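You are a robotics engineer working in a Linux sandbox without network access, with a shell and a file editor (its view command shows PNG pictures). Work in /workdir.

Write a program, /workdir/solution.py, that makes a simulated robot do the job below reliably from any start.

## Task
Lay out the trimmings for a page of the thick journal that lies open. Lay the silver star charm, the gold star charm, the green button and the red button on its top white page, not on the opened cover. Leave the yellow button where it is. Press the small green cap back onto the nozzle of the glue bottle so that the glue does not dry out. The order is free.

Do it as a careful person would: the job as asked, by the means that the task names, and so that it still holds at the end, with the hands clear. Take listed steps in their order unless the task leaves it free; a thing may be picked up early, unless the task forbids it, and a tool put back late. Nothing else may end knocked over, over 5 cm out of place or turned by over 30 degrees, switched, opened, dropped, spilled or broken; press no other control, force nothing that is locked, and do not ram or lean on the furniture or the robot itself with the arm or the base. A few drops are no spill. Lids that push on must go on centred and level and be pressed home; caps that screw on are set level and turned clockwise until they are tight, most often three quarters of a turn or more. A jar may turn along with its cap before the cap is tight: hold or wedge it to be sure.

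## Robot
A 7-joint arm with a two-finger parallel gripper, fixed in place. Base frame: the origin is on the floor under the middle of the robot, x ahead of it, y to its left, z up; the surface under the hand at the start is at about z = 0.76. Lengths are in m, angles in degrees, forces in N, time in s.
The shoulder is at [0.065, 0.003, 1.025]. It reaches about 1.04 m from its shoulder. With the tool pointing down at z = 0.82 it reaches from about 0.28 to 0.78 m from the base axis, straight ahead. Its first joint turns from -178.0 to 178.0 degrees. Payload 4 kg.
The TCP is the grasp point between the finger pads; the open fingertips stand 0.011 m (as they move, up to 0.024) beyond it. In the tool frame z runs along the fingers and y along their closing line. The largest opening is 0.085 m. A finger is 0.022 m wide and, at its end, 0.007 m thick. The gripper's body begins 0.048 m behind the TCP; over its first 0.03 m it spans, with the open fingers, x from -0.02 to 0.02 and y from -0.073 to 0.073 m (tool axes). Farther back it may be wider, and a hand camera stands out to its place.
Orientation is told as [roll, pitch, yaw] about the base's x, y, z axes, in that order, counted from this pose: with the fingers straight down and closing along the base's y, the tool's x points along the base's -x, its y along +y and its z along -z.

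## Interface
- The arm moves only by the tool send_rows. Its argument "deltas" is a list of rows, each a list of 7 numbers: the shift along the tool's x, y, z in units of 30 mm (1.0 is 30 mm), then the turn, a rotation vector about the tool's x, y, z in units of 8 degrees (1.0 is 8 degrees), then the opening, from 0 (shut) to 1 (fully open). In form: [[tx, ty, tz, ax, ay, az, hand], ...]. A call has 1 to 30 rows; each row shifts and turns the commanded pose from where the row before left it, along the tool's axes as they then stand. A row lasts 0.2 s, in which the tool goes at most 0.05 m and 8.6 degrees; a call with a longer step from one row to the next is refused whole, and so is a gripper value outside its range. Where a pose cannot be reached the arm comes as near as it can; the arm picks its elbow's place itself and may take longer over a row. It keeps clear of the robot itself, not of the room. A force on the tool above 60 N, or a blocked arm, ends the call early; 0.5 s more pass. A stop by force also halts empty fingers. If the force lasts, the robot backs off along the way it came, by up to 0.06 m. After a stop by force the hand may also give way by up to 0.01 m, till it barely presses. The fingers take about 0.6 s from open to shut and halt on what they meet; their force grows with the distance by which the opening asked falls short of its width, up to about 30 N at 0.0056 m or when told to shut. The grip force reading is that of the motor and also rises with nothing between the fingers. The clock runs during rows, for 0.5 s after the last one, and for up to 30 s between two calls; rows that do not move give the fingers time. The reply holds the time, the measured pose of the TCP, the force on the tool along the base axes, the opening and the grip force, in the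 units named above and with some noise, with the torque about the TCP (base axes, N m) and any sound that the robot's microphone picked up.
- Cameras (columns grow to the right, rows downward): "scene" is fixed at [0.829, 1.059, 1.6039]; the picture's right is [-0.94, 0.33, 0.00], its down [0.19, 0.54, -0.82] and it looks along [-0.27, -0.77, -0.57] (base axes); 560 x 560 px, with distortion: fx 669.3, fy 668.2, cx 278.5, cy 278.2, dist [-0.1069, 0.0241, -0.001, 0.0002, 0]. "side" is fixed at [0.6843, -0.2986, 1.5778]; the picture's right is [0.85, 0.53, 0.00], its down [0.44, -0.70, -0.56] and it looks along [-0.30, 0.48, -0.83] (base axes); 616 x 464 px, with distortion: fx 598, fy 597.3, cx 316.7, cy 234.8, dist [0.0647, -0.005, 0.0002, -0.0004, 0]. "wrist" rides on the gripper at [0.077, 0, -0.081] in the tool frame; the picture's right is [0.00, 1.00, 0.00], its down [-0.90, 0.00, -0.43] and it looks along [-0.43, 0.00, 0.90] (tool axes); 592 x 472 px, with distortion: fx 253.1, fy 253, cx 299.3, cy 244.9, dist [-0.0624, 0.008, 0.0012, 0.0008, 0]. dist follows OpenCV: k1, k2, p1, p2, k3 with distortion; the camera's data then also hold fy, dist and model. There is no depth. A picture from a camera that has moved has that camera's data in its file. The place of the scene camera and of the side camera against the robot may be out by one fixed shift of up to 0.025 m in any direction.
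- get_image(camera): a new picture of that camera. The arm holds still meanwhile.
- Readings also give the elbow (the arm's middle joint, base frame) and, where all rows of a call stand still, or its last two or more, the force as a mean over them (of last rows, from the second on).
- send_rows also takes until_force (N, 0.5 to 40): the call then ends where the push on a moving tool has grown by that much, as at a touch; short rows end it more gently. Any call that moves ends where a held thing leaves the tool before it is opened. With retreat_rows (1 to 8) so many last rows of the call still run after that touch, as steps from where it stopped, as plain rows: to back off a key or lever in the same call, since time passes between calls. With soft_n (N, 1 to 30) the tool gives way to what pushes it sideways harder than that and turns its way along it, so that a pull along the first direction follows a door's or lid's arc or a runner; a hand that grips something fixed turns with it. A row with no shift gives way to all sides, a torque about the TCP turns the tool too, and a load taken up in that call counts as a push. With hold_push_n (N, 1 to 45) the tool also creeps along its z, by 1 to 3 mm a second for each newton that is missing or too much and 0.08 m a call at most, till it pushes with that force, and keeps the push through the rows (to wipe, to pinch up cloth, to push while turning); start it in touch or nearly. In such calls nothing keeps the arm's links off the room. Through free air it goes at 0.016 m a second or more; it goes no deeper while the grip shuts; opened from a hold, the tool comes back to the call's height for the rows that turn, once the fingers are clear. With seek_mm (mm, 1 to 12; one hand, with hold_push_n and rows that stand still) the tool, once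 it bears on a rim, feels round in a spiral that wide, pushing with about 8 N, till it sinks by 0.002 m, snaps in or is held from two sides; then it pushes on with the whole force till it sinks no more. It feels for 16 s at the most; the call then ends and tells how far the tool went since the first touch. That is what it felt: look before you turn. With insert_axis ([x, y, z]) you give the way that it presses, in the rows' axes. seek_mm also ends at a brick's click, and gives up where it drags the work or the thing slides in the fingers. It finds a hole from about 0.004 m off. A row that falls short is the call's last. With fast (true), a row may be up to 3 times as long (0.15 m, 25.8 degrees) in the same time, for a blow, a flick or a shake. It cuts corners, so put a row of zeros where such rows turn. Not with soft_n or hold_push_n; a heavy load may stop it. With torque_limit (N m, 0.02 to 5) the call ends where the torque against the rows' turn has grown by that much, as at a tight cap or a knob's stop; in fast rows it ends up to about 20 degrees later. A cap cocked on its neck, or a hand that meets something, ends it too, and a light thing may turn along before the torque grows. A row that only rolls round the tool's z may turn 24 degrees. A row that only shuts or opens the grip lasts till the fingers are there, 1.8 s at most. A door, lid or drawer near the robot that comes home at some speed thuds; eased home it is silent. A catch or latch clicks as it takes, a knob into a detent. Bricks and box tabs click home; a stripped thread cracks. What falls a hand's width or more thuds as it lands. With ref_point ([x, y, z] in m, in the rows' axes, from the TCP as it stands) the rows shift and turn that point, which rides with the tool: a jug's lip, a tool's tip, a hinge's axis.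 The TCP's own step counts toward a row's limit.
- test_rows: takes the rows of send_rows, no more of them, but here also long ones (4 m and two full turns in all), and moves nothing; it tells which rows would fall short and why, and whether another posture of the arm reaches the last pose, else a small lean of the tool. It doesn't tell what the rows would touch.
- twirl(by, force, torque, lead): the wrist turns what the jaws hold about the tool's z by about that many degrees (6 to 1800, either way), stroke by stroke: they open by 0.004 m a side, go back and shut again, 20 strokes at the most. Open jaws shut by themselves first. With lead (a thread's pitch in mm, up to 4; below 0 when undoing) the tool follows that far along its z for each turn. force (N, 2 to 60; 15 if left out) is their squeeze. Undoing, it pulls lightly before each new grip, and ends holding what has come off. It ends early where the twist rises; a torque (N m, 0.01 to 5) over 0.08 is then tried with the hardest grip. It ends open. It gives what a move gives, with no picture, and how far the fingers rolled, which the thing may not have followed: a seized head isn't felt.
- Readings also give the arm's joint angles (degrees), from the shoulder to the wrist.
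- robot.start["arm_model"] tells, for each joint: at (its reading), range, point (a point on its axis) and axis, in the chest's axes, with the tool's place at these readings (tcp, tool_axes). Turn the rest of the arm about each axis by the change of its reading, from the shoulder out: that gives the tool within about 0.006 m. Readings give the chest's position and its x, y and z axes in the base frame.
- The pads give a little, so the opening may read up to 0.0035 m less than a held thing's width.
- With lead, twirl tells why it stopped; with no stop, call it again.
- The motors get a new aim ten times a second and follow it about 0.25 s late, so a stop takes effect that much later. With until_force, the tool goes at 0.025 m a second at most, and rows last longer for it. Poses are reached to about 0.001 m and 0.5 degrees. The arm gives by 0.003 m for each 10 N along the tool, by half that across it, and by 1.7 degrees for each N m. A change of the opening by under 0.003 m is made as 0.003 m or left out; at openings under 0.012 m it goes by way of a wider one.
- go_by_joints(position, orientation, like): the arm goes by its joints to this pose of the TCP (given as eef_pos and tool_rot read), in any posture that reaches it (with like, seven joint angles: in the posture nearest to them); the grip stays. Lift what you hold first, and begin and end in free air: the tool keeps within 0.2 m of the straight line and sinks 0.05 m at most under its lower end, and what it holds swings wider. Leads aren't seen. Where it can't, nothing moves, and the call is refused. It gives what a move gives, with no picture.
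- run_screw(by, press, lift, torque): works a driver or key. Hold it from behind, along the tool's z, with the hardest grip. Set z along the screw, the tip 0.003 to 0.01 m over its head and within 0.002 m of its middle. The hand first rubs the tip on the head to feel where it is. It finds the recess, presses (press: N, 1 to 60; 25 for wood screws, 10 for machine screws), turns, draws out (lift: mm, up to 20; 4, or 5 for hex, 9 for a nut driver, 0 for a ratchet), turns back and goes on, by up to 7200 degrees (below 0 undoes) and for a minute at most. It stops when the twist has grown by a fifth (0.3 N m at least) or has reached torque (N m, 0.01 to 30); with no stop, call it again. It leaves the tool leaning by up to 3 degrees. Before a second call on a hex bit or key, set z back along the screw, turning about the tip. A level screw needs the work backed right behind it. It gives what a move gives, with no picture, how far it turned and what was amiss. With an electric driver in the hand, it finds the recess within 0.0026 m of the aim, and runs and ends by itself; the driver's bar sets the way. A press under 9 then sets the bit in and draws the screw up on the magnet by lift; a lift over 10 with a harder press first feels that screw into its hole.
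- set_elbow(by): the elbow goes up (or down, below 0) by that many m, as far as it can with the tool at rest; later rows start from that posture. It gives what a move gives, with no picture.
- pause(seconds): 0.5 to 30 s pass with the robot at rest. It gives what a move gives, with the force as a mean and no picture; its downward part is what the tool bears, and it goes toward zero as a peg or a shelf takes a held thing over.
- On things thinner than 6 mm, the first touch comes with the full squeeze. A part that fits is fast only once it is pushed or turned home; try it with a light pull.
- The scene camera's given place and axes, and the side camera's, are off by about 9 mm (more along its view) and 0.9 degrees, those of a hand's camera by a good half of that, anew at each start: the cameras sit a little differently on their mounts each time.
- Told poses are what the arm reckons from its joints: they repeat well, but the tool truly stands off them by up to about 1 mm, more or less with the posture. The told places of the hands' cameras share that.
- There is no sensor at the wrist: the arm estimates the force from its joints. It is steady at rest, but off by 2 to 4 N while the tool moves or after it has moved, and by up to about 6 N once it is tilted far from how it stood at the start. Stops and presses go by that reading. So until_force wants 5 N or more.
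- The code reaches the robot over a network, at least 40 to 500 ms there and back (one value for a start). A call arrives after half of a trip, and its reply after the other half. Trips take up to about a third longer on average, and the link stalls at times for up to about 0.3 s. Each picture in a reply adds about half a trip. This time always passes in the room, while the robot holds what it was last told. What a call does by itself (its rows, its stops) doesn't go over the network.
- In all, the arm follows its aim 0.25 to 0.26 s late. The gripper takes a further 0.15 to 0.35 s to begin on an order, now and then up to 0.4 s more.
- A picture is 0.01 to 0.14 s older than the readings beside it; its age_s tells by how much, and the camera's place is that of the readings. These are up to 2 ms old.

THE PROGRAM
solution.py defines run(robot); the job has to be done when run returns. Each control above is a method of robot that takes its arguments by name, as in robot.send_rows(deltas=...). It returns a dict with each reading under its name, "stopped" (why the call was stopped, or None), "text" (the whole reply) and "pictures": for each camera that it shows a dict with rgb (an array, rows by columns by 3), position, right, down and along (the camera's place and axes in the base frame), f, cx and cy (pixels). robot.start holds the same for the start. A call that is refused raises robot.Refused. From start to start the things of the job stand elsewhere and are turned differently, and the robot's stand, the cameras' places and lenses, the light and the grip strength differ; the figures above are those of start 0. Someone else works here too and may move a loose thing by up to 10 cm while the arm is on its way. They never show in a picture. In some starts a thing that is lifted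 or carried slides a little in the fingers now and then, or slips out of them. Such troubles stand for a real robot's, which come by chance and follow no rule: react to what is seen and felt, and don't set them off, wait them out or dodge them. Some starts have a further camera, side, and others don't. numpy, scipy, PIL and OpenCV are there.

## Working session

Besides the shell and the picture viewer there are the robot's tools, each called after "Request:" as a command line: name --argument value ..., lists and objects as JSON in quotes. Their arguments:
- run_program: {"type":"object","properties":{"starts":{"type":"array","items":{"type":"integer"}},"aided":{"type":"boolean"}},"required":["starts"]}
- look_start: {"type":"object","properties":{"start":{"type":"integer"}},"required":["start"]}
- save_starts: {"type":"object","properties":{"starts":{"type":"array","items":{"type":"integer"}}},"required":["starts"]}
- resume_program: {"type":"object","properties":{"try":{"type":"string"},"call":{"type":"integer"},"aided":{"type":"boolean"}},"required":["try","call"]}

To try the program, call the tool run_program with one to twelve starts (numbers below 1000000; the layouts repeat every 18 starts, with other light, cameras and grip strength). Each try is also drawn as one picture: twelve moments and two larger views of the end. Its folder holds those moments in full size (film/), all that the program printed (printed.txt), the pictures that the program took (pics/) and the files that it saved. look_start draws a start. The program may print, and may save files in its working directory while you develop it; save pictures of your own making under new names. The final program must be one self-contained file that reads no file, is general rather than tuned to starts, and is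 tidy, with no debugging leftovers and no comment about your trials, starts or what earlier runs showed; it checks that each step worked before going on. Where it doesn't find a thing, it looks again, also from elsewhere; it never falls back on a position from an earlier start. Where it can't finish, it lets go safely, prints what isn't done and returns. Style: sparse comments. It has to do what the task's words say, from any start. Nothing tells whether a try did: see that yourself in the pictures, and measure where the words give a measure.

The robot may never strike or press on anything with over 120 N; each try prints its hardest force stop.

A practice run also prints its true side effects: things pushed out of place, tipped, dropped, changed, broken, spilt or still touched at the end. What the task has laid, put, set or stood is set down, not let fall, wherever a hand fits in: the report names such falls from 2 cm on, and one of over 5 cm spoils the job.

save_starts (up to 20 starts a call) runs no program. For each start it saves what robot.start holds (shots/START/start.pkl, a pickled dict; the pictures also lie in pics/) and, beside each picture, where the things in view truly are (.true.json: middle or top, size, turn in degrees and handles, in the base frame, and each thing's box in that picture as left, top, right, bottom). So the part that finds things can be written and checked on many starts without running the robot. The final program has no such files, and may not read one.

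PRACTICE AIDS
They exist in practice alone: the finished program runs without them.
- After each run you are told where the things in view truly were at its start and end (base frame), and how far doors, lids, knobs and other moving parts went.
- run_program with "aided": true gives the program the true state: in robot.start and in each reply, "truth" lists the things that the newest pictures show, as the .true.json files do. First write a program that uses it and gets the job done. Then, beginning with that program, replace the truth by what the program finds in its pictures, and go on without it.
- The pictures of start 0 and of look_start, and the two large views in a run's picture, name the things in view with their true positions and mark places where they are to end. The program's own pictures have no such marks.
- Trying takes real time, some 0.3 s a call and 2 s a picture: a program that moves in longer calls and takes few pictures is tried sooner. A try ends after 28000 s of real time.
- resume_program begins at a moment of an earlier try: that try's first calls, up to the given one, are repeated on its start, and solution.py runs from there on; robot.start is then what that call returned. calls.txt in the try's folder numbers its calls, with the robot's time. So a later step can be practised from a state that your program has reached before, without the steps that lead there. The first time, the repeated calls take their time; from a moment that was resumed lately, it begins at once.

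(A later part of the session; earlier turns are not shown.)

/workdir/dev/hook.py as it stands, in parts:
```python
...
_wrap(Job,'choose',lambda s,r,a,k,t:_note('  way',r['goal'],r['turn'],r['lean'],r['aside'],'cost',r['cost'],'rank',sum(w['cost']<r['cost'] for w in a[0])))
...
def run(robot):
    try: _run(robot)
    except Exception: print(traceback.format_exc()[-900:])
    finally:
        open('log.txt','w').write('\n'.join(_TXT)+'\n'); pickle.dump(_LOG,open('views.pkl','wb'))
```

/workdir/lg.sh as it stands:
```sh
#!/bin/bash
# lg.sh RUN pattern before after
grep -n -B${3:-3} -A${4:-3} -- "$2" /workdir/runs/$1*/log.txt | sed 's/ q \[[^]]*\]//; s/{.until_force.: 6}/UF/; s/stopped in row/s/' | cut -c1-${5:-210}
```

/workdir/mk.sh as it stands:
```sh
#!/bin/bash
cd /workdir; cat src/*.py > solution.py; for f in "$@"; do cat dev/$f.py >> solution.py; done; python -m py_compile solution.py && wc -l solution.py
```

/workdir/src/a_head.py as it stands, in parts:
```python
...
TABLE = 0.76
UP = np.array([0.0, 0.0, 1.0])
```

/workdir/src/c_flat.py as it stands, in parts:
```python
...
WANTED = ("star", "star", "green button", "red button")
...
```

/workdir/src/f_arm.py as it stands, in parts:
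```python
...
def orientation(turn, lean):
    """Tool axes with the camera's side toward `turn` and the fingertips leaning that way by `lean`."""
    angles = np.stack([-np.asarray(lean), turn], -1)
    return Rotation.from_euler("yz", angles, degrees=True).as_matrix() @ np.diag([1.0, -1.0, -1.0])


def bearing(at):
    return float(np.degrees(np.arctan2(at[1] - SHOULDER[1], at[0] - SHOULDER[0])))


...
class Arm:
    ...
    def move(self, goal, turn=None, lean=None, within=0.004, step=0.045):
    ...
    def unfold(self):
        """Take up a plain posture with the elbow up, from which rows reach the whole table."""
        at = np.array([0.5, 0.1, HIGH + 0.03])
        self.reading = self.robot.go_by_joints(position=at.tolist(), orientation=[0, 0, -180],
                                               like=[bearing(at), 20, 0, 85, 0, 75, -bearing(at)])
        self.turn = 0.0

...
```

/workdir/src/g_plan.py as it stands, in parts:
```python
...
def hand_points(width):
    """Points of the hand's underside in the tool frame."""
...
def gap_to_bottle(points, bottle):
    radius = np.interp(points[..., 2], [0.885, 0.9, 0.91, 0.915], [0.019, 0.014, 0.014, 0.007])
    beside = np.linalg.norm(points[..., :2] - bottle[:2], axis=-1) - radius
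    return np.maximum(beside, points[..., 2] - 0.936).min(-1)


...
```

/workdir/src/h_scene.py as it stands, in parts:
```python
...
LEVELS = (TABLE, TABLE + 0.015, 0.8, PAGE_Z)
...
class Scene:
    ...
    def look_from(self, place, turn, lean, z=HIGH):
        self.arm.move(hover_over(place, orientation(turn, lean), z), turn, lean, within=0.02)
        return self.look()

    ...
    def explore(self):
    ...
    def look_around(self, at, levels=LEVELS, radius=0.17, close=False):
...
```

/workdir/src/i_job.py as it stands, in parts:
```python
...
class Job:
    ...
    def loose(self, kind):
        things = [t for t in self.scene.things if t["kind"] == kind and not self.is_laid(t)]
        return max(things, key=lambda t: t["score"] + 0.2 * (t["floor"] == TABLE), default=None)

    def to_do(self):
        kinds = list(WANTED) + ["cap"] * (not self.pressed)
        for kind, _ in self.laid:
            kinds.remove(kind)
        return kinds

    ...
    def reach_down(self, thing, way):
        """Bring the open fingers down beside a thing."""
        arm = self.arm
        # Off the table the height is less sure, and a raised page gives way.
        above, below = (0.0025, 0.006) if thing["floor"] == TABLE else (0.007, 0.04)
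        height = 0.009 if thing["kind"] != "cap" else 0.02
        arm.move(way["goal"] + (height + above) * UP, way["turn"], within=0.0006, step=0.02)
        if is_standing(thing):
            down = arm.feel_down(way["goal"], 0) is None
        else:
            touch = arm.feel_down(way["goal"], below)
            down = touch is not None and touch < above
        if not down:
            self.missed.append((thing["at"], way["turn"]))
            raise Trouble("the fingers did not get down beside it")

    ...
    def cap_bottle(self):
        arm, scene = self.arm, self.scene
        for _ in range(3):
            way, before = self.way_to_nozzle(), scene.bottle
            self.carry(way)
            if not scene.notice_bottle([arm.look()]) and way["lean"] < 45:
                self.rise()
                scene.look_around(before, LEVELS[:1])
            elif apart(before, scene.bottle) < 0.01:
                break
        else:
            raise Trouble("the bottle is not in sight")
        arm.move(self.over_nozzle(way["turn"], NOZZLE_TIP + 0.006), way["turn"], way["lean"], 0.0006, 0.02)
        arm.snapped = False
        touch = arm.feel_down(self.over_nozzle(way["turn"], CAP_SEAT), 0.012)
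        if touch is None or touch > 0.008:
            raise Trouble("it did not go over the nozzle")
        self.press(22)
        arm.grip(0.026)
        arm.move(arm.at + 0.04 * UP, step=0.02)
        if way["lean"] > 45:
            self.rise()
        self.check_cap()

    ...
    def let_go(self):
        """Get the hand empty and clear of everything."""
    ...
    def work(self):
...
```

```bash
cd /workdir && sed -i "s/r\['aside'\],'cost'/r.get('aside'),'cost'/; s/format_exc()\[-900:\]/format_exc()[-350:]/" dev/hook.py; ./lg.sh 012_start2 "not caught" 16 30 | grep -v "look " | cut -c1-190 | grep -v "at \[0.[0-9]*, [-0-9.]*, 1.0"; ./lg.sh 012_start5 "DONE rake" 22 0 | grep -v "look " | grep -v "at \[0.[0-9]*, [-0-9.]*, 1.0"; grep "way" runs/012_start5/log.txt | tail -4
```

```text
23-page 7.9s True ([0.7156, 0.1708, 0.822], 218, 0.97)
24-  bottle True [0.3653, 0.0391, 0.8982]
25-stock 17.7s red[0.474, -0.112, 0.762]0.93 yel[0.484, -0.255, 0.762]0.88 gre[0.385, -0.248, 0.762]0.90 sta[0.481, -0.186, 0.762]0.87 sta[0.294, 0.026, 0.762]0.76 cap[0.42, -0.105, 0.77]0.9
26-  way [0.4805, -0.1861, 0.7834] -11.8727 0.0 0.0 cost 0.0707 rank 0
29-  bottle False [0.3653, 0.0391, 0.8982]
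30-    send 5  at [0.4803, -0.1862, 0.828] turn -12 lean 0.1 w 0.0283 F [1.0, -0.6, -0.2] t 76.5  
32-  again star ([-0.8, 0.2, 0.0], 0.94)
33-    send 2  at [0.4792, -0.1855, 0.7953] turn -12 lean 0.1 w 0.0283 F [0.3, -0.2, -1.5] t 78.1  
34-    send 1  at [0.4805, -0.1865, 0.7948] turn -12 lean 0.1 w 0.0283 F [0.3, -0.2, -1.3] t 79.0  
35-    send 1  at [0.4793, -0.1859, 0.7949] turn -12 lean 0.1 w 0.0283 F [0.9, 0.2, -0.6] t 79.9  
36-    send 5 UF at [0.4794, -0.1862, 0.7835] turn -12 lean 0.0 w 0.0283 F [0.9, -1.1, 0.5] t 81.7 s 5: the force on the 
37-    send 2  at [0.4799, -0.1859, 0.7837] turn -12 lean 0.1 w 0.0 F [0.6, -2.2, 1.1] t 83.2  
38-    send 2  at [0.4798, -0.186, 0.7836] turn -12 lean 0.0 w 0.0288 F [0.0, -1.9, -1.1] t 84.7  
39:  ! grasp Trouble('it was not caught') 
40:  ! attempt Trouble('it was not caught') 
41-    send 3  at [0.4798, -0.1849, 0.829] turn -12 lean 0.1 w 0.0288 F [0.4, -1.2, -1.4] t 86.0  
49-  bottle False [0.3653, 0.0391, 0.8982]
50-stock 12.8s sta[0.294, 0.026, 0.762]0.76 red[0.474, -0.112, 0.762]0.92 yel[0.484, -0.255, 0.762]0.89 gre[0.385, -0.248, 0.762]0.92 sta[0.441, -0.154, 0.762]0.86 cap[0.42, -0.105, 0.77]0.9
51-  way [0.441, -0.1542, 0.7834] -118.0319 0.0 0.0 cost 0.0141 rank 0
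54-  bottle False [0.3653, 0.0391, 0.8982]
55-    send 5  at [0.4394, -0.1544, 0.8281] turn -118 lean 0.0 w 0.0281 F [0.2, -1.5, -0.7] t 116.0  
57-  again star ([0.2, 1.0, 0.0], 0.86)
58-    send 2  at [0.4404, -0.1536, 0.7952] turn -118 lean 0.0 w 0.0281 F [2.2, -0.1, 0.0] t 117.6  
59-    send 1  at [0.4418, -0.1527, 0.795] turn -118 lean -0.0 w 0.0281 F [1.8, -0.8, -1.3] t 118.5  
60-    send 1  at [0.4419, -0.1538, 0.7955] turn -118 lean 0.0 w 0.0281 F [1.3, -0.1, -1.3] t 119.4  
61-    send 5 UF at [0.4408, -0.1535, 0.7839] turn -118 lean 0.0 w 0.0281 F [2.3, -1.2, -0.1] t 121.1 s 5: the force on the 
62-    send 2  at [0.4409, -0.1535, 0.7843] turn -118 lean 0.0 w 0.0216 F [2.5, -1.4, 0.6] t 122.6  
63-DONE grasp [] False
64-  way [0.669, 0.1925, 0.8454] -102.4564 0.0 0.0 cost 0.2394 rank 0
65-    send 20  at [0.6688, 0.1933, 0.8886] turn -102 lean 0.1 w 0.0216 F [-0.9, -3.8, -0.7] t 127.9  
67-page 0.7s False ([0.7156, 0.1708, 0.822], 218, 0.97)
68-    send 14 UF at [0.6687, 0.1927, 0.8465] turn -102 lean 0.0 w 0.0216 F [-0.2, -1.2, -0.2] t 132.3 s 14: the force on th 
69-    send 2  at [0.6687, 0.1928, 0.8464] turn -102 lean 0.0 w 0.0283 F [-0.1, -1.1, -0.9] t 133.8  
70-    send 3  at [0.6686, 0.1922, 0.8911] turn -102 lean 0.0 w 0.0283 F [1.2, -3.0, -3.2] t 135.1  
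114-  bottle True [0.5298, 0.448, 0.8985]
115-    send 6  at [0.4551, 0.4106, 0.8168] turn 154 lean -4.1 w 0.084 F [-0.9, 0.0, 0.5] t 167.0  
117-  again red button ([-0.2, 0.2, 0.0], 0.97)
118-    send 2  at [0.4557, 0.4101, 0.7826] turn 154 lean -4.0 w 0.084 F [0.5, -1.5, -1.3] t 168.5  
119-    send 1  at [0.4563, 0.4109, 0.7839] turn 154 lean -4.0 w 0.084 F [0.8, -1.7, -0.3] t 169.4  
120-    send 1  at [0.4562, 0.4109, 0.7836] turn 154 lean -4.0 w 0.084 F [0.8, -1.8, -0.3] t 170.3  
121-    send 5 UF at [0.4565, 0.4112, 0.7752] turn 154 lean -4.0 w 0.0751 F [-1.3, -1.3, 5.3] t 172.2 s 5: the force on the 
122-    send 3 UF at [0.4557, 0.4098, 0.772] turn 154 lean -4.1 w 0.0835 F [-0.4, -1.1, 1.5] t 173.5 s 3: the force on the 
123-    send 8  at [0.4429, 0.3823, 0.7721] turn 154 lean -4.1 w 0.0835 F [-0.4, 0.5, -1.3] t 175.8  
124-    send 1  at [0.443, 0.3855, 0.7736] turn 154 lean -4.1 w 0.0833 F [-0.1, -1.0, -1.2] t 176.7  
125-    send 3  at [0.4429, 0.3853, 0.8191] turn 154 lean -4.1 w 0.0833 F [-1.4, -0.2, -1.2] t 178.0  
133-  bottle True [0.5302, 0.4478, 0.8986]
134-stock 0.6s yel[0.535, 0.098, 0.762]0.92 cap[0.47, 0.248, 0.77]0.89 red[0.463, 0.408, 0.762]0.91 bottle [0.5302, 0.4478, 0.8986]
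135:DONE rake ['star', 'star', 'green button'] False
  way [0.4561, 0.4105, 0.7717] 154.2454 -4.0 -0.028 cost 5.357 rank 0
  way [0.4605, 0.4089, 0.7834] 159.3203 0.0 0.0 cost 1.5801 rank 0
  way [0.7286, 0.2134, 0.846] 77.7884 3.0 0.0 cost 0.604 rank 0
  way [0.4702, 0.2478, 0.7889] 139.1321 0.0 0.0 cost 0.0681 rank 0
```

```bash
cd /workdir && sed -i 's/within=0.0006/within=0.001/; s/way\["lean"\], 0.0006, 0.02/way["lean"], 0.001, 0.02/' src/i_job.py && cat > dev/x_cap.py <<'E'
def _run(robot):
    job=Job(robot); a=job.arm; sc=job.scene; a.unfold(); sc.explore()
    c=job.loose('cap'); rng=np.random.default_rng(int(c['at'][0]*1e5))
    for _ in range(50):
        t=bearing(c['at'])+rng.uniform(-140,140); d=orientation(t,0)[:,1]
        p=np.array([*c['at'][:2],TABLE+0.016+0.024])
        if min(gap_to_bottle(p+k*d+hand_points(0.02)@orientation(t,0).T,sc.bottle) for k in(-0.025,0.01))>0.015: break
    sc.look_from(p-0.025*d,t,0); a.opening=0; a.move(p-0.025*d+0.04*UP); a.move(p-0.025*d); a.move(p+0.002*d,step=0.004); job.let_go(); sc.look_around(p,LEVELS[:1])
    job.laid=[(k,np.array([9.,9.])) for k in WANTED]; job.check_page=lambda:None
    a.unfold=lambda u=a.unfold,n=[0]:(n.append(1),u() if len(n)>2 else None); sc.explore=lambda:None
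    job.work(); job.let_go(); print(job.to_do())
E
./mk.sh hook x_cap
```

```text
1336 solution.py
```

Request:
run_program --starts '[7,8]'

```text
start 7: the program ran to its end; ended at 155 s after 71 calls; force stops 0; side effects: none; picture: runs/013_start7/film.png
truly, at the start (base frame, m): star charm middle [0.493, 0.176, 0.761], turned 148.0 degrees; journal's first page top [0.77, 0.184, 0.835], turned -60.0 degrees; button middle [0.352, -0.059, 0.762], turned -24.0 degrees; button middle [0.517, -0.238, 0.762], turned -148.0 degrees; star charm middle [0.536, -0.066, 0.761], turned -39.0 degrees; glue bottle middle [0.421, 0.184, 0.845], turned -35.0 degrees; button middle [0.535, -0.196, 0.762], turned -90.0 degrees; glue cap middle [0.47, -0.046, 0.771], turned -90.0 degrees; kelp sticker middle [0.643, -0.254, 0.774], its own corners [[0.629, -0.225, 0.774], [0.629, -0.282, 0.774], [0.657, -0.282, 0.774], [0.657, -0.225, 0.774]], 100% lying open; kelp chipboard shape middle [0.65, -0.11, 0.775], turned -90.0 degrees; starfish sticker middle [0.671, -0.192, 0.774], its own corners [[0.651, -0.166, 0.774], [0.651, -0.218, 0.774], [0.701, -0.218, 0.774], [0.701, -0.166, 0.774]], 100% lying open; sailing boat chipboard shape middle [0.648, -0.067, 0.775], turned -90.0 degrees; fair winds sticker middle [0.676, -0.254, 0.774], its own corners [[0.664, -0.225, 0.774], [0.664, -0.282, 0.774], [0.688, -0.282, 0.774], [0.688, -0.225, 0.774]], 100% lying open; lighthouse chipboard shape middle [0.662, -0.03, 0.775], turned -90.0 degrees
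truly, at the end (base frame, m): star charm middle [0.493, 0.176, 0.761], turned 148.0 degrees; journal's first page top [0.77, 0.184, 0.835], turned -60.0 degrees; button middle [0.352, -0.059, 0.762], turned -24.0 degrees; button middle [0.517, -0.238, 0.762], turned -148.0 degrees; star charm middle [0.536, -0.066, 0.761], turned -39.0 degrees; glue bottle middle [0.422, 0.184, 0.845], turned -35.0 degrees; glue cap middle [0.422, 0.184, 0.924], turned -116.0 degrees; journal cover middle [0.714, 0.288, 0.799], turned to 190.0 degrees (shut 0.0, open 190.0); seahorse chipboard shape middle [0.66, -0.001, 0.775], turned -90.0 degrees; first journal insert middle [0.767, 0.188, 0.829], turned to 11.3 degrees (shut 0.0, open 180.0); lighthouse chipboard shape middle [0.662, -0.03, 0.775], turned -90.0 degrees; second journal insert middle [0.77, 0.186, 0.806], turned to -0.0 degrees (shut 0.0, open 175.0); third journal insert middle [0.772, 0.184, 0.794], turned to -0.0 degrees (shut 0.0, open 160.0); sailing boat chipboard shape middle [0.648, -0.067, 0.775], turned -90.0 degrees; journal middle [0.765, 0.182, 0.78], turned -76.0 degrees
truly, parts that move: first journal insert turns from 0 (shut) to 180 (open) degrees: 11.3 at the start, 11.3 to 11.3 on the way, 11.3 at the end; second journal insert turns from 0 (shut) to 175 (open) degrees: -0 at the start, -0 to -0 on the way, -0 at the end; journal cover turns from 0 (shut) to 190 (open) degrees: 190 at the start, 190 to 190 on the way, 190 at the end; third journal insert turns from 0 (shut) to 160 (open) degrees: -0 at the start, -0 to -0 on the way, -0 at the end
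[]

start 8: the program ran to its end; ended at 159 s after 66 calls; force stops 0; side effects: none; picture: runs/013_start8/film.png
truly, at the start (base frame, m): star charm middle [0.356, 0.018, 0.761], turned -156.0 degrees; journal's first page top [0.667, 0.243, 0.833], turned 71.0 degrees; button middle [0.297, -0.058, 0.762], turned -116.0 degrees; button middle [0.484, 0.055, 0.762], turned -70.0 degrees; star charm middle [0.412, 0.165, 0.761], turned 86.0 degrees; glue bottle middle [0.35, 0.279, 0.845], turned -154.0 degrees; journal cover middle [0.626, 0.131, 0.801], turned to 190.0 degrees (shut 0.0, open 190.0); seahorse chipboard shape middle [0.61, 0.049, 0.775], turned -90.0 degrees; glue cap middle [0.42, -0.062, 0.771], turned -90.0 degrees; first journal insert middle [0.665, 0.237, 0.827], turned to 9.9 degrees (shut 0.0, open 180.0); lighthouse chipboard shape middle [0.612, 0.02, 0.775], turned -90.0 degrees; sailing boat chipboard shape middle [0.598, -0.017, 0.775], turned -90.0 degrees; second journal insert middle [0.665, 0.241, 0.806], turned to -0.0 degrees (shut 0.0, open 175.0); kelp chipboard shape middle [0.6, -0.061, 0.775], turned -90.0 degrees; third journal insert middle [0.665, 0.244, 0.794], turned to -0.0 degrees (shut 0.0, open 160.0); journal middle [0.671, 0.24, 0.78], turned 56.0 degrees
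truly, at the end (base frame, m): star charm middle [0.356, 0.018, 0.761], turned -156.0 degrees; journal's first page top [0.667, 0.243, 0.833], turned 71.0 degrees; button middle [0.297, -0.058, 0.762], turned -116.0 degrees; button middle [0.484, 0.055, 0.762], turned -70.0 degrees; star charm middle [0.412, 0.165, 0.761], turned 86.0 degrees; glue bottle middle [0.348, 0.279, 0.845], turned -154.0 degrees; glue cap middle [0.348, 0.279, 0.922], turned 34.0 degrees; first journal insert middle [0.665, 0.237, 0.827], turned to 9.9 degrees (shut 0.0, open 180.0); second journal insert middle [0.665, 0.241, 0.806], turned to -0.0 degrees (shut 0.0, open 175.0); journal cover middle [0.626, 0.131, 0.801], turned to 190.0 degrees (shut 0.0, open 190.0); third journal insert middle [0.665, 0.244, 0.794], turned to -0.0 degrees (shut 0.0, open 160.0); journal middle [0.671, 0.24, 0.78], turned 56.0 degrees; seahorse chipboard shape middle [0.61, 0.049, 0.775], turned -90.0 degrees
truly, parts that move: journal cover turns from 0 (shut) to 190 (open) degrees: 190 at the start, 190 to 190 on the way, 190 at the end; first journal insert turns from 0 (shut) to 180 (open) degrees: 9.9 at the start, 9.9 to 9.9 on the way, 9.9 at the end; second journal insert turns from 0 (shut) to 175 (open) degrees: -0 at the start, -0 to -0 on the way, -0 at the end; third journal insert turns from 0 (shut) to 160 (open) degrees: -0 at the start, -0 to -0 on the way, -0 at the end
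[]
```

```bash
cd /workdir && for r in 013_start7 013_start8; do sed -n '/^stock.*h[-0-9]/,$p' runs/$r/log.txt | sed 's/{.until_force.: 6}/UF/; s/stopped in row/s/' | grep -v "look "| cut -c1-185; echo; done
```

```text
stock 3.5s gre[0.517, -0.239, 0.762]0.90 sta[0.495, 0.175, 0.762]0.84 red[0.353, -0.059, 0.762]0.91 yel[0.535, -0.196, 0.762]0.90 sta[0.535, -0.065, 0.762]0.85 cap[0.486, -0.053, 0.765]
  way [0.4871, -0.0534, 0.7844] -22.649 -3.0 0.0 cost 0.0936 rank 0
    send 12  at [0.4878, -0.053, 1.0504] turn -22 lean -2.9 w 0.0847 F [0.4, -0.6, -0.7] q [-5, 19, 4, 82, -2, 81, -13] t 105.0  
  bottle False [0.422, 0.1831, 0.8992]
    send 5  at [0.4865, -0.0531, 0.83] turn -22 lean -3.1 w 0.0224 F [0.2, -0.9, -0.1] q [-6, 34, 4, 104, -4, 45, -11] t 107.9  
  again cap ([-0.8, 0.5, 0.0], 0.91)
    send 2  at [0.4854, -0.0525, 0.8074] turn -22 lean -3.2 w 0.0224 F [0.5, -0.2, 0.0] q [-6, 36, 3, 105, -4, 41, -11] t 109.5  
    send 1  at [0.4872, -0.053, 0.8064] turn -23 lean -2.7 w 0.0224 F [0.3, -0.2, 0.2] q [-5, 36, 4, 105, -4, 41, -12] t 110.5  
    send 1  at [0.4854, -0.0531, 0.8074] turn -22 lean -3.2 w 0.0224 F [-0.3, -0.4, 0.3] q [-6, 36, 3, 105, -4, 42, -11] t 111.6  
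    send 8 UF at [0.4863, -0.0522, 0.7846] turn -22 lean -3.4 w 0.0224 F [-1.4, -0.1, 0.7] q [-5, 39, 3, 106, -4, 39, -11] t 114.1 s 8: the force on the 
    send 2  at [0.4866, -0.0523, 0.7849] turn -22 lean -3.5 w 0.0132 F [-1.2, -0.2, 2.1] q [-5, 39, 3, 106, -4, 39, -11] t 116.4  
DONE grasp ['star', 'star', 'green button', 'red button'] False
  way [0.4092, 0.1984, 0.923] -48.1674 93.0 None cost 0.4536 rank 0
    send 20  at [0.4087, 0.1975, 1.034] turn -48 lean 92.8 w 0.0132 F [0.0, 1.2, 0.0] q [108, 65, 60, 107, 38, 68, -128] t 122.3  
  bottle False [0.422, 0.1831, 0.8992]
    send 5  at [0.4092, 0.1975, 0.9444] turn -48 lean 93.2 w 0.0132 F [0.0, 0.4, 1.2] q [105, 76, 54, 105, 32, 66, -134] t 124.5  
    send 1  at [0.409, 0.1989, 0.9458] turn -48 lean 93.0 w 0.0132 F [0.1, 0.1, 0.9] q [105, 75, 54, 105, 33, 65, -134] t 125.4  
    send 9 UF at [0.4089, 0.1982, 0.9221] turn -48 lean 93.2 w 0.0132 F [0.0, 0.3, 1.7] q [105, 78, 53, 104, 31, 65, -136] t 127.9 s 9: the force on the 
    send 1  at [0.4088, 0.1981, 0.9219] turn -48 lean 93.4 w 0.0132 F [-0.2, 0.6, 5.1] q [105, 78, 53, 104, 31, 65, -136] t 128.8  
    send 1  at [0.4092, 0.1982, 0.9218] turn -48 lean 93.4 w 0.0132 F [-0.8, 0.8, 9.1] q [105, 78, 53, 104, 31, 65, -136] t 129.8  
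    send 1  at [0.4087, 0.1974, 0.9214] turn -48 lean 93.7 w 0.0132 F [0.1, 1.6, 13.4] q [105, 79, 53, 104, 31, 65, -136] t 130.7  
    send 1  at [0.4089, 0.1982, 0.9215] turn -48 lean 94.0 w 0.0132 F [-0.6, 1.7, 17.0] q [105, 79, 53, 104, 31, 66, -136] t 131.7  
    send 1  at [0.4092, 0.198, 0.9199] turn -48 lean 94.2 w 0.0132 F [-1.1, 1.5, 18.0] q [105, 79, 53, 103, 31, 66, -136] t 132.6  
    send 1  at [0.4085, 0.1983, 0.9174] turn -48 lean 94.1 w 0.0132 F [-0.7, 1.9, 16.7] q [105, 80, 52, 103, 30, 66, -136] t 133.6  
    send 1  at [0.4093, 0.198, 0.915] turn -48 lean 94.1 w 0.0132 F [-1.4, 1.6, 16.6] q [104, 80, 52, 103, 30, 66, -136] t 134.5  
    send 1  at [0.4088, 0.1982, 0.9148] turn -48 lean 94.2 w 0.0132 F [-0.8, 1.7, 19.0] q [104, 80, 52, 103, 30, 66, -136] t 135.5  
    send 1  at [0.4093, 0.1979, 0.9147] turn -48 lean 94.3 w 0.0132 F [-1.4, 1.3, 22.9] q [104, 80, 52, 103, 30, 66, -136] t 136.4  
    send 1  at [0.4089, 0.1983, 0.9143] turn -48 lean 94.6 w 0.0132 F [-0.8, 1.6, 26.6] q [104, 80, 52, 103, 30, 66, -136] t 137.4  : snap
    send 3  at [0.4094, 0.1979, 0.9157] turn -48 lean 93.1 w 0.0132 F [-0.2, 0.8, 4.0] q [104, 79, 52, 104, 30, 65, -136] t 138.7  : pop
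    send 2  at [0.4093, 0.1979, 0.9157] turn -48 lean 93.1 w 0.0253 F [-0.1, 0.6, -0.2] q [105, 79, 52, 104, 30, 65, -136] t 140.7  
    send 3  at [0.4093, 0.1978, 0.9535] turn -48 lean 93.1 w 0.0253 F [0.4, 1.5, 0.4] q [106, 75, 55, 106, 33, 65, -134] t 142.0  
    send 3  at [0.4097, 0.1983, 1.0501] turn -48 lean 92.9 w 0.0253 F [0.2, 1.2, 0.0] q [108, 64, 62, 107, 39, 68, -126] t 143.4  
    send 2  at [0.4095, 0.1979, 1.13] turn -48 lean 92.8 w 0.0253 F [-0.3, 1.3, 1.2] q [110, 53, 64, 106, 47, 75, -122] t 144.5  
    send 4  at [0.4227, 0.1827, 0.9806] turn 27 lean 0.0 w 0.0851 F [-0.3, 0.0, -0.5] q [20, 17, -8, 99, 3, 64, -2] t 153.3  
DONE check_cap ['star', 'star', 'green button', 'red button'] True
DONE cap_bottle ['star', 'star', 'green button', 'red button'] True
DONE attempt ['star', 'star', 'green button', 'red button'] True
    send 2  at [0.4228, 0.1825, 1.0503] turn 27 lean 0.1 w 0.0851 F [-0.1, 0.3, -0.7] q [20, 14, -8, 90, 2, 76, -2] t 155.0  

stock 4.7s sta[0.412, 0.165, 0.762]0.85 red[0.298, -0.057, 0.762]0.90 gre[0.484, 0.056, 0.762]0.91 yel[0.485, -0.211, 0.762]0.90 sta[0.357, 0.02, 0.762]0.85 cap[0.401, -0.069, 0.765]0.9
  way [0.3996, -0.0696, 0.7844] -160.2641 -3.0 0.0 cost 0.7583 rank 0
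    send 34  at [0.3985, -0.0688, 1.0486] turn -161 lean -2.8 w 0.0853 F [0.2, -1.6, 0.5] q [48, 47, 118, 104, -44, 100, -90] t 109.9  
  bottle False [0.3497, 0.2803, 0.8994]
    send 5  at [0.3999, -0.0695, 0.83] turn -160 lean -2.9 w 0.0211 F [-0.4, -1.2, -0.3] q [39, 63, 95, 127, -68, 79, -74] t 112.3  
  again cap ([1.4, 0.5, 0.0], 0.9)
    send 2  at [0.4016, -0.0686, 0.807] turn -160 lean -2.9 w 0.0211 F [-0.1, -1.7, -0.1] q [38, 65, 92, 128, -72, 77, -72] t 114.0  
    send 8 UF at [0.4013, -0.0687, 0.7845] turn -160 lean -2.9 w 0.0211 F [0.4, -0.7, 0.5] q [37, 67, 88, 129, -76, 76, -70] t 116.4 s 8: the force on the 
    send 2  at [0.4013, -0.0687, 0.7847] turn -160 lean -2.9 w 0.0133 F [0.4, -0.2, 0.4] q [37, 67, 88, 129, -76, 76, -70] t 118.0  
DONE grasp ['star', 'star', 'green button', 'red button'] False
  way [0.3327, 0.2902, 0.9228] -30.9443 93.0 None cost 0.7105 rank 0
    send 40  at [0.3333, 0.2917, 1.0336] turn -31 lean 93.1 w 0.0133 F [2.7, 2.6, -0.2] q [108, 52, 30, 106, 55, 88, -147] t 130.1  
  bottle False [0.3497, 0.2803, 0.8994]
    send 5  at [0.3324, 0.2885, 0.9447] turn -31 lean 93.1 w 0.0133 F [3.2, 2.4, 0.4] q [107, 63, 27, 105, 51, 82, -155] t 132.4  
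    send 1  at [0.3326, 0.2906, 0.9458] turn -31 lean 92.7 w 0.0133 F [3.1, 2.9, -0.6] q [106, 63, 27, 104, 51, 83, -154] t 133.3  
    send 9 UF at [0.3326, 0.2904, 0.9367] turn -31 lean 93.2 w 0.0133 F [3.0, 3.5, -0.7] q [106, 65, 26, 104, 50, 83, -155] t 135.1 s 5: the force on the 
    send 7 UF at [0.3331, 0.2908, 0.9199] turn -31 lean 93.3 w 0.0133 F [2.6, 1.5, 1.9] q [106, 67, 26, 103, 50, 82, -156] t 137.2 s 7: the force on the 
    send 1  at [0.3334, 0.2909, 0.9198] turn -31 lean 93.2 w 0.0133 F [2.7, 2.2, 5.0] q [106, 67, 26, 103, 50, 82, -156] t 138.2  
    send 1  at [0.3333, 0.2905, 0.9195] turn -31 lean 93.5 w 0.0133 F [2.3, 2.3, 9.1] q [106, 67, 26, 103, 50, 82, -156] t 139.2  
    send 1  at [0.3333, 0.29, 0.9194] turn -31 lean 93.7 w 0.0133 F [2.3, 1.8, 13.1] q [106, 68, 26, 103, 50, 82, -156] t 140.1  
    send 1  at [0.3335, 0.2905, 0.9185] turn -32 lean 94.0 w 0.0133 F [3.5, 1.7, 16.3] q [106, 68, 26, 103, 50, 82, -156] t 141.1  : snap
    send 2  at [0.3338, 0.2907, 0.9189] turn -31 lean 93.1 w 0.0133 F [2.3, 2.2, 1.1] q [106, 67, 26, 103, 50, 82, -156] t 142.3  
    send 2  at [0.3337, 0.2908, 0.9186] turn -31 lean 92.7 w 0.0258 F [1.4, 2.3, 0.0] q [106, 67, 26, 103, 50, 82, -156] t 143.7  
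    send 3  at [0.3335, 0.2908, 0.9587] turn -31 lean 93.0 w 0.0258 F [3.8, 2.8, -0.4] q [107, 62, 28, 105, 51, 83, -153] t 145.0  
    send 3  at [0.3333, 0.2909, 1.0504] turn -31 lean 92.8 w 0.0258 F [2.4, 2.3, -0.1] q [109, 50, 31, 106, 55, 88, -145] t 146.4  
    send 2  at [0.3329, 0.2908, 1.13] turn -31 lean 92.7 w 0.0258 F [2.7, 2.7, -1.2] q [110, 40, 33, 105, 60, 94, -136] t 147.5  
    send 6  at [0.3486, 0.2806, 0.9798] turn 44 lean 0.1 w 0.0853 F [0.8, -1.2, -0.1] q [33, 17, -14, 99, 5, 64, -4] t 156.8  
DONE check_cap ['star', 'star', 'green button', 'red button'] True
DONE cap_bottle ['star', 'star', 'green button', 'red button'] True
DONE attempt ['star', 'star', 'green button', 'red button'] True
    send 2  at [0.3492, 0.2797, 1.0501] turn 44 lean 0.2 w 0.0853 F [-0.6, -1.8, 0.4] q [33, 14, -14, 90, 4, 76, -3] t 158.4  
```

View /workdir/runs/013_start7/film.png

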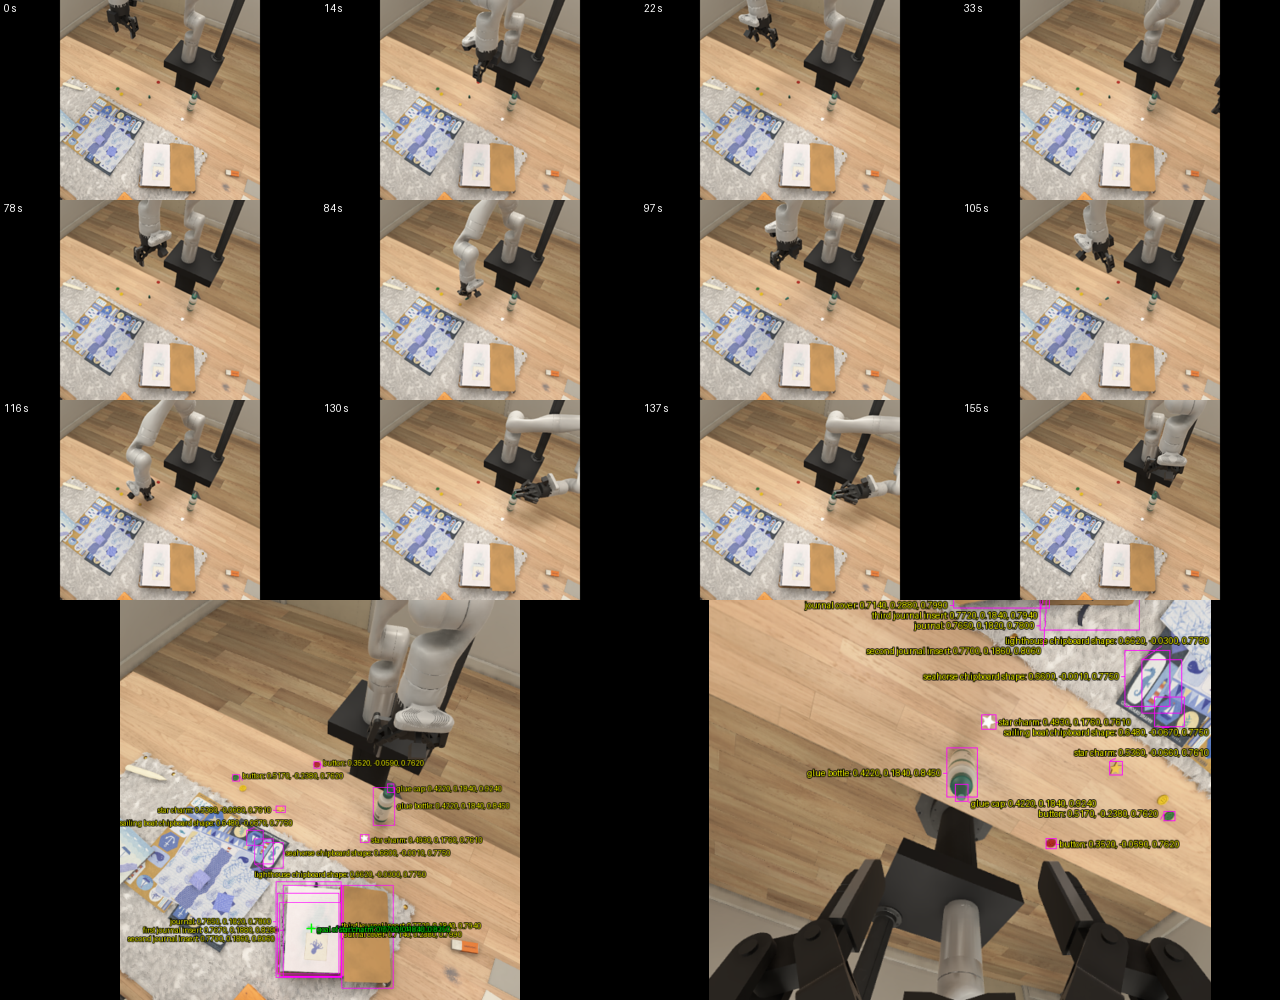

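```bash
cd /workdir && ls && wc -l src/*.py && cat mk.sh lg.sh && cat dev/hook.py dev/x_cap.py
```

```text
__pycache__
dev
lg.sh
m_scene0.png
m_scene1.png
m_scene2.png
m_side0.png
m_side1.png
m_side2.png
m_wrist0.png
m_wrist1.png
m_wrist2.png
mk.sh
pics
runs
shots
solution.py
src
src_v1
start0
truths.py
v.png
v2.png
   13 src/a_head.py
  140 src/b_view.py
  159 src/c_flat.py
  141 src/d_solid.py
   86 src/e_page.py
  125 src/f_arm.py
  143 src/g_plan.py
  114 src/h_scene.py
  369 src/i_job.py
 1290 total
#!/bin/bash
cd /workdir; cat src/*.py > solution.py; for f in "$@"; do cat dev/$f.py >> solution.py; done; python -m py_compile solution.py && wc -l solution.py
#!/bin/bash
# lg.sh RUN pattern before after
grep -n -B${3:-3} -A${4:-3} -- "$2" /workdir/runs/$1*/log.txt | sed 's/ q \[[^]]*\]//; s/{.until_force.: 6}/UF/; s/stopped in row/s/' | cut -c1-${5:-210}


# ======== dev hook
import pickle, time, traceback
_LOG, _TXT = [], []
def _note(*a): _TXT.append(' '.join(str(np.round(x,4).tolist()) if isinstance(x,(np.ndarray,float,np.floating)) else str(x) for x in a))
def _wrap(cls,name,after):
    f=getattr(cls,name)
    def g(self,*a,**k):
        t=time.process_time()
        try: r=f(self,*a,**k)
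        except Exception as e:
            _note('  !',name,repr(e),_st(self) if name=='send' else ''); raise
        after(self,r,a,k,time.process_time()-t); return r
    setattr(cls,name,g)
def _tr(r):
    return [(t['name'][:6],t.get('centre',t.get('top')),t.get('tilt')) for t in r.get('truth',[]) if t['name'] in('star charm','button','glue cap','glue bottle')]
def _st(a): 
    r=a.reading; return f"at {r['eef_pos']} turn {a.turn:.0f} lean {a.lean:.1f} w {r['grip_width']} F {r['force']} q {[round(x) for x in r['joint angles']]} t {r['time']} {(r['stopped'] or '')[:34]} {r['text'].partition('heard')[2].split(chr(10))[0][:30]}"
_wrap(Arm,'send',lambda s,r,a,k,t:_note('    send',len(a[0]),k or '',_st(s)))
def _look(s,r,a,k,t):
    _LOG.append(dict(rgb=r.rgb,told_at=r.told_at,told_axes=r.told_axes,focal=r.focal,middle=r.middle,dist=r.dist,tool=r.tool,width=r.width,mount=s.mount,time=s.reading['time'])); _note('   look',len(_LOG)-1)
_wrap(Arm,'look',_look)
_wrap(Scene,'take_stock',lambda s,r,a,k,t:_note('stock',f'{t:.1f}s',' '.join(f"{x['kind'][:3]}{x['at'].round(3).tolist()}{x['score']:.2f}"+('' if x.get('heading') is None else f"h{np.degrees(x['heading']):.0f}") for x in s.things),'bottle',s.bottle))
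_wrap(Scene,'notice_page',lambda s,r,a,k,t:_note('page',f'{t:.1f}s',r,s.page and (s.page['at'].round(4).tolist(),round(np.degrees(s.page['turn'])),round(s.page['score'],2))))
_wrap(Scene,'notice_bottle',lambda s,r,a,k,t:_note('  bottle',r,s.bottle))
_wrap(Job,'choose',lambda s,r,a,k,t:_note('  way',r['goal'],r['turn'],r['lean'],r.get('aside'),'cost',r['cost'],'rank',sum(w['cost']<r['cost'] for w in a[0])))
_wrap(Scene,'find_again',lambda s,r,a,k,t:_note('  again',a[0]['kind'],r and (((r['at']-a[0]['at'])*1000).round(1).tolist(),round(r['score'],2))))
for _n in ('grasp','rake','lay','cap_bottle','press_cap_home','check_page','check_cap','put_back','attempt'): _wrap(Job,_n,lambda s,r,a,k,t,_n=_n:_note('DONE',_n,[k for k,_ in s.laid],s.arm.snapped))
_run=run
def run(robot):
    try: _run(robot)
    except Exception: print(traceback.format_exc()[-350:])
    finally:
        open('log.txt','w').write('\n'.join(_TXT)+'\n'); pickle.dump(_LOG,open('views.pkl','wb'))
def _run(robot):
    job=Job(robot); a=job.arm; sc=job.scene; a.unfold(); sc.explore()
    c=job.loose('cap'); rng=np.random.default_rng(int(c['at'][0]*1e5))
    for _ in range(50):
        t=bearing(c['at'])+rng.uniform(-140,140); d=orientation(t,0)[:,1]
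        p=np.array([*c['at'][:2],TABLE+0.016+0.024])
        if min(gap_to_bottle(p+k*d+hand_points(0.02)@orientation(t,0).T,sc.bottle) for k in(-0.025,0.01))>0.015: break
    sc.look_from(p-0.025*d,t,0); a.opening=0; a.move(p-0.025*d+0.04*UP); a.move(p-0.025*d); a.move(p+0.002*d,step=0.004); job.let_go(); sc.look_around(p,LEVELS[:1])
    job.laid=[(k,np.array([9.,9.])) for k in WANTED]; job.check_page=lambda:None
    a.unfold=lambda u=a.unfold,n=[0]:(n.append(1),u() if len(n)>2 else None); sc.explore=lambda:None
    job.work(); job.let_go(); print(job.to_do())
```

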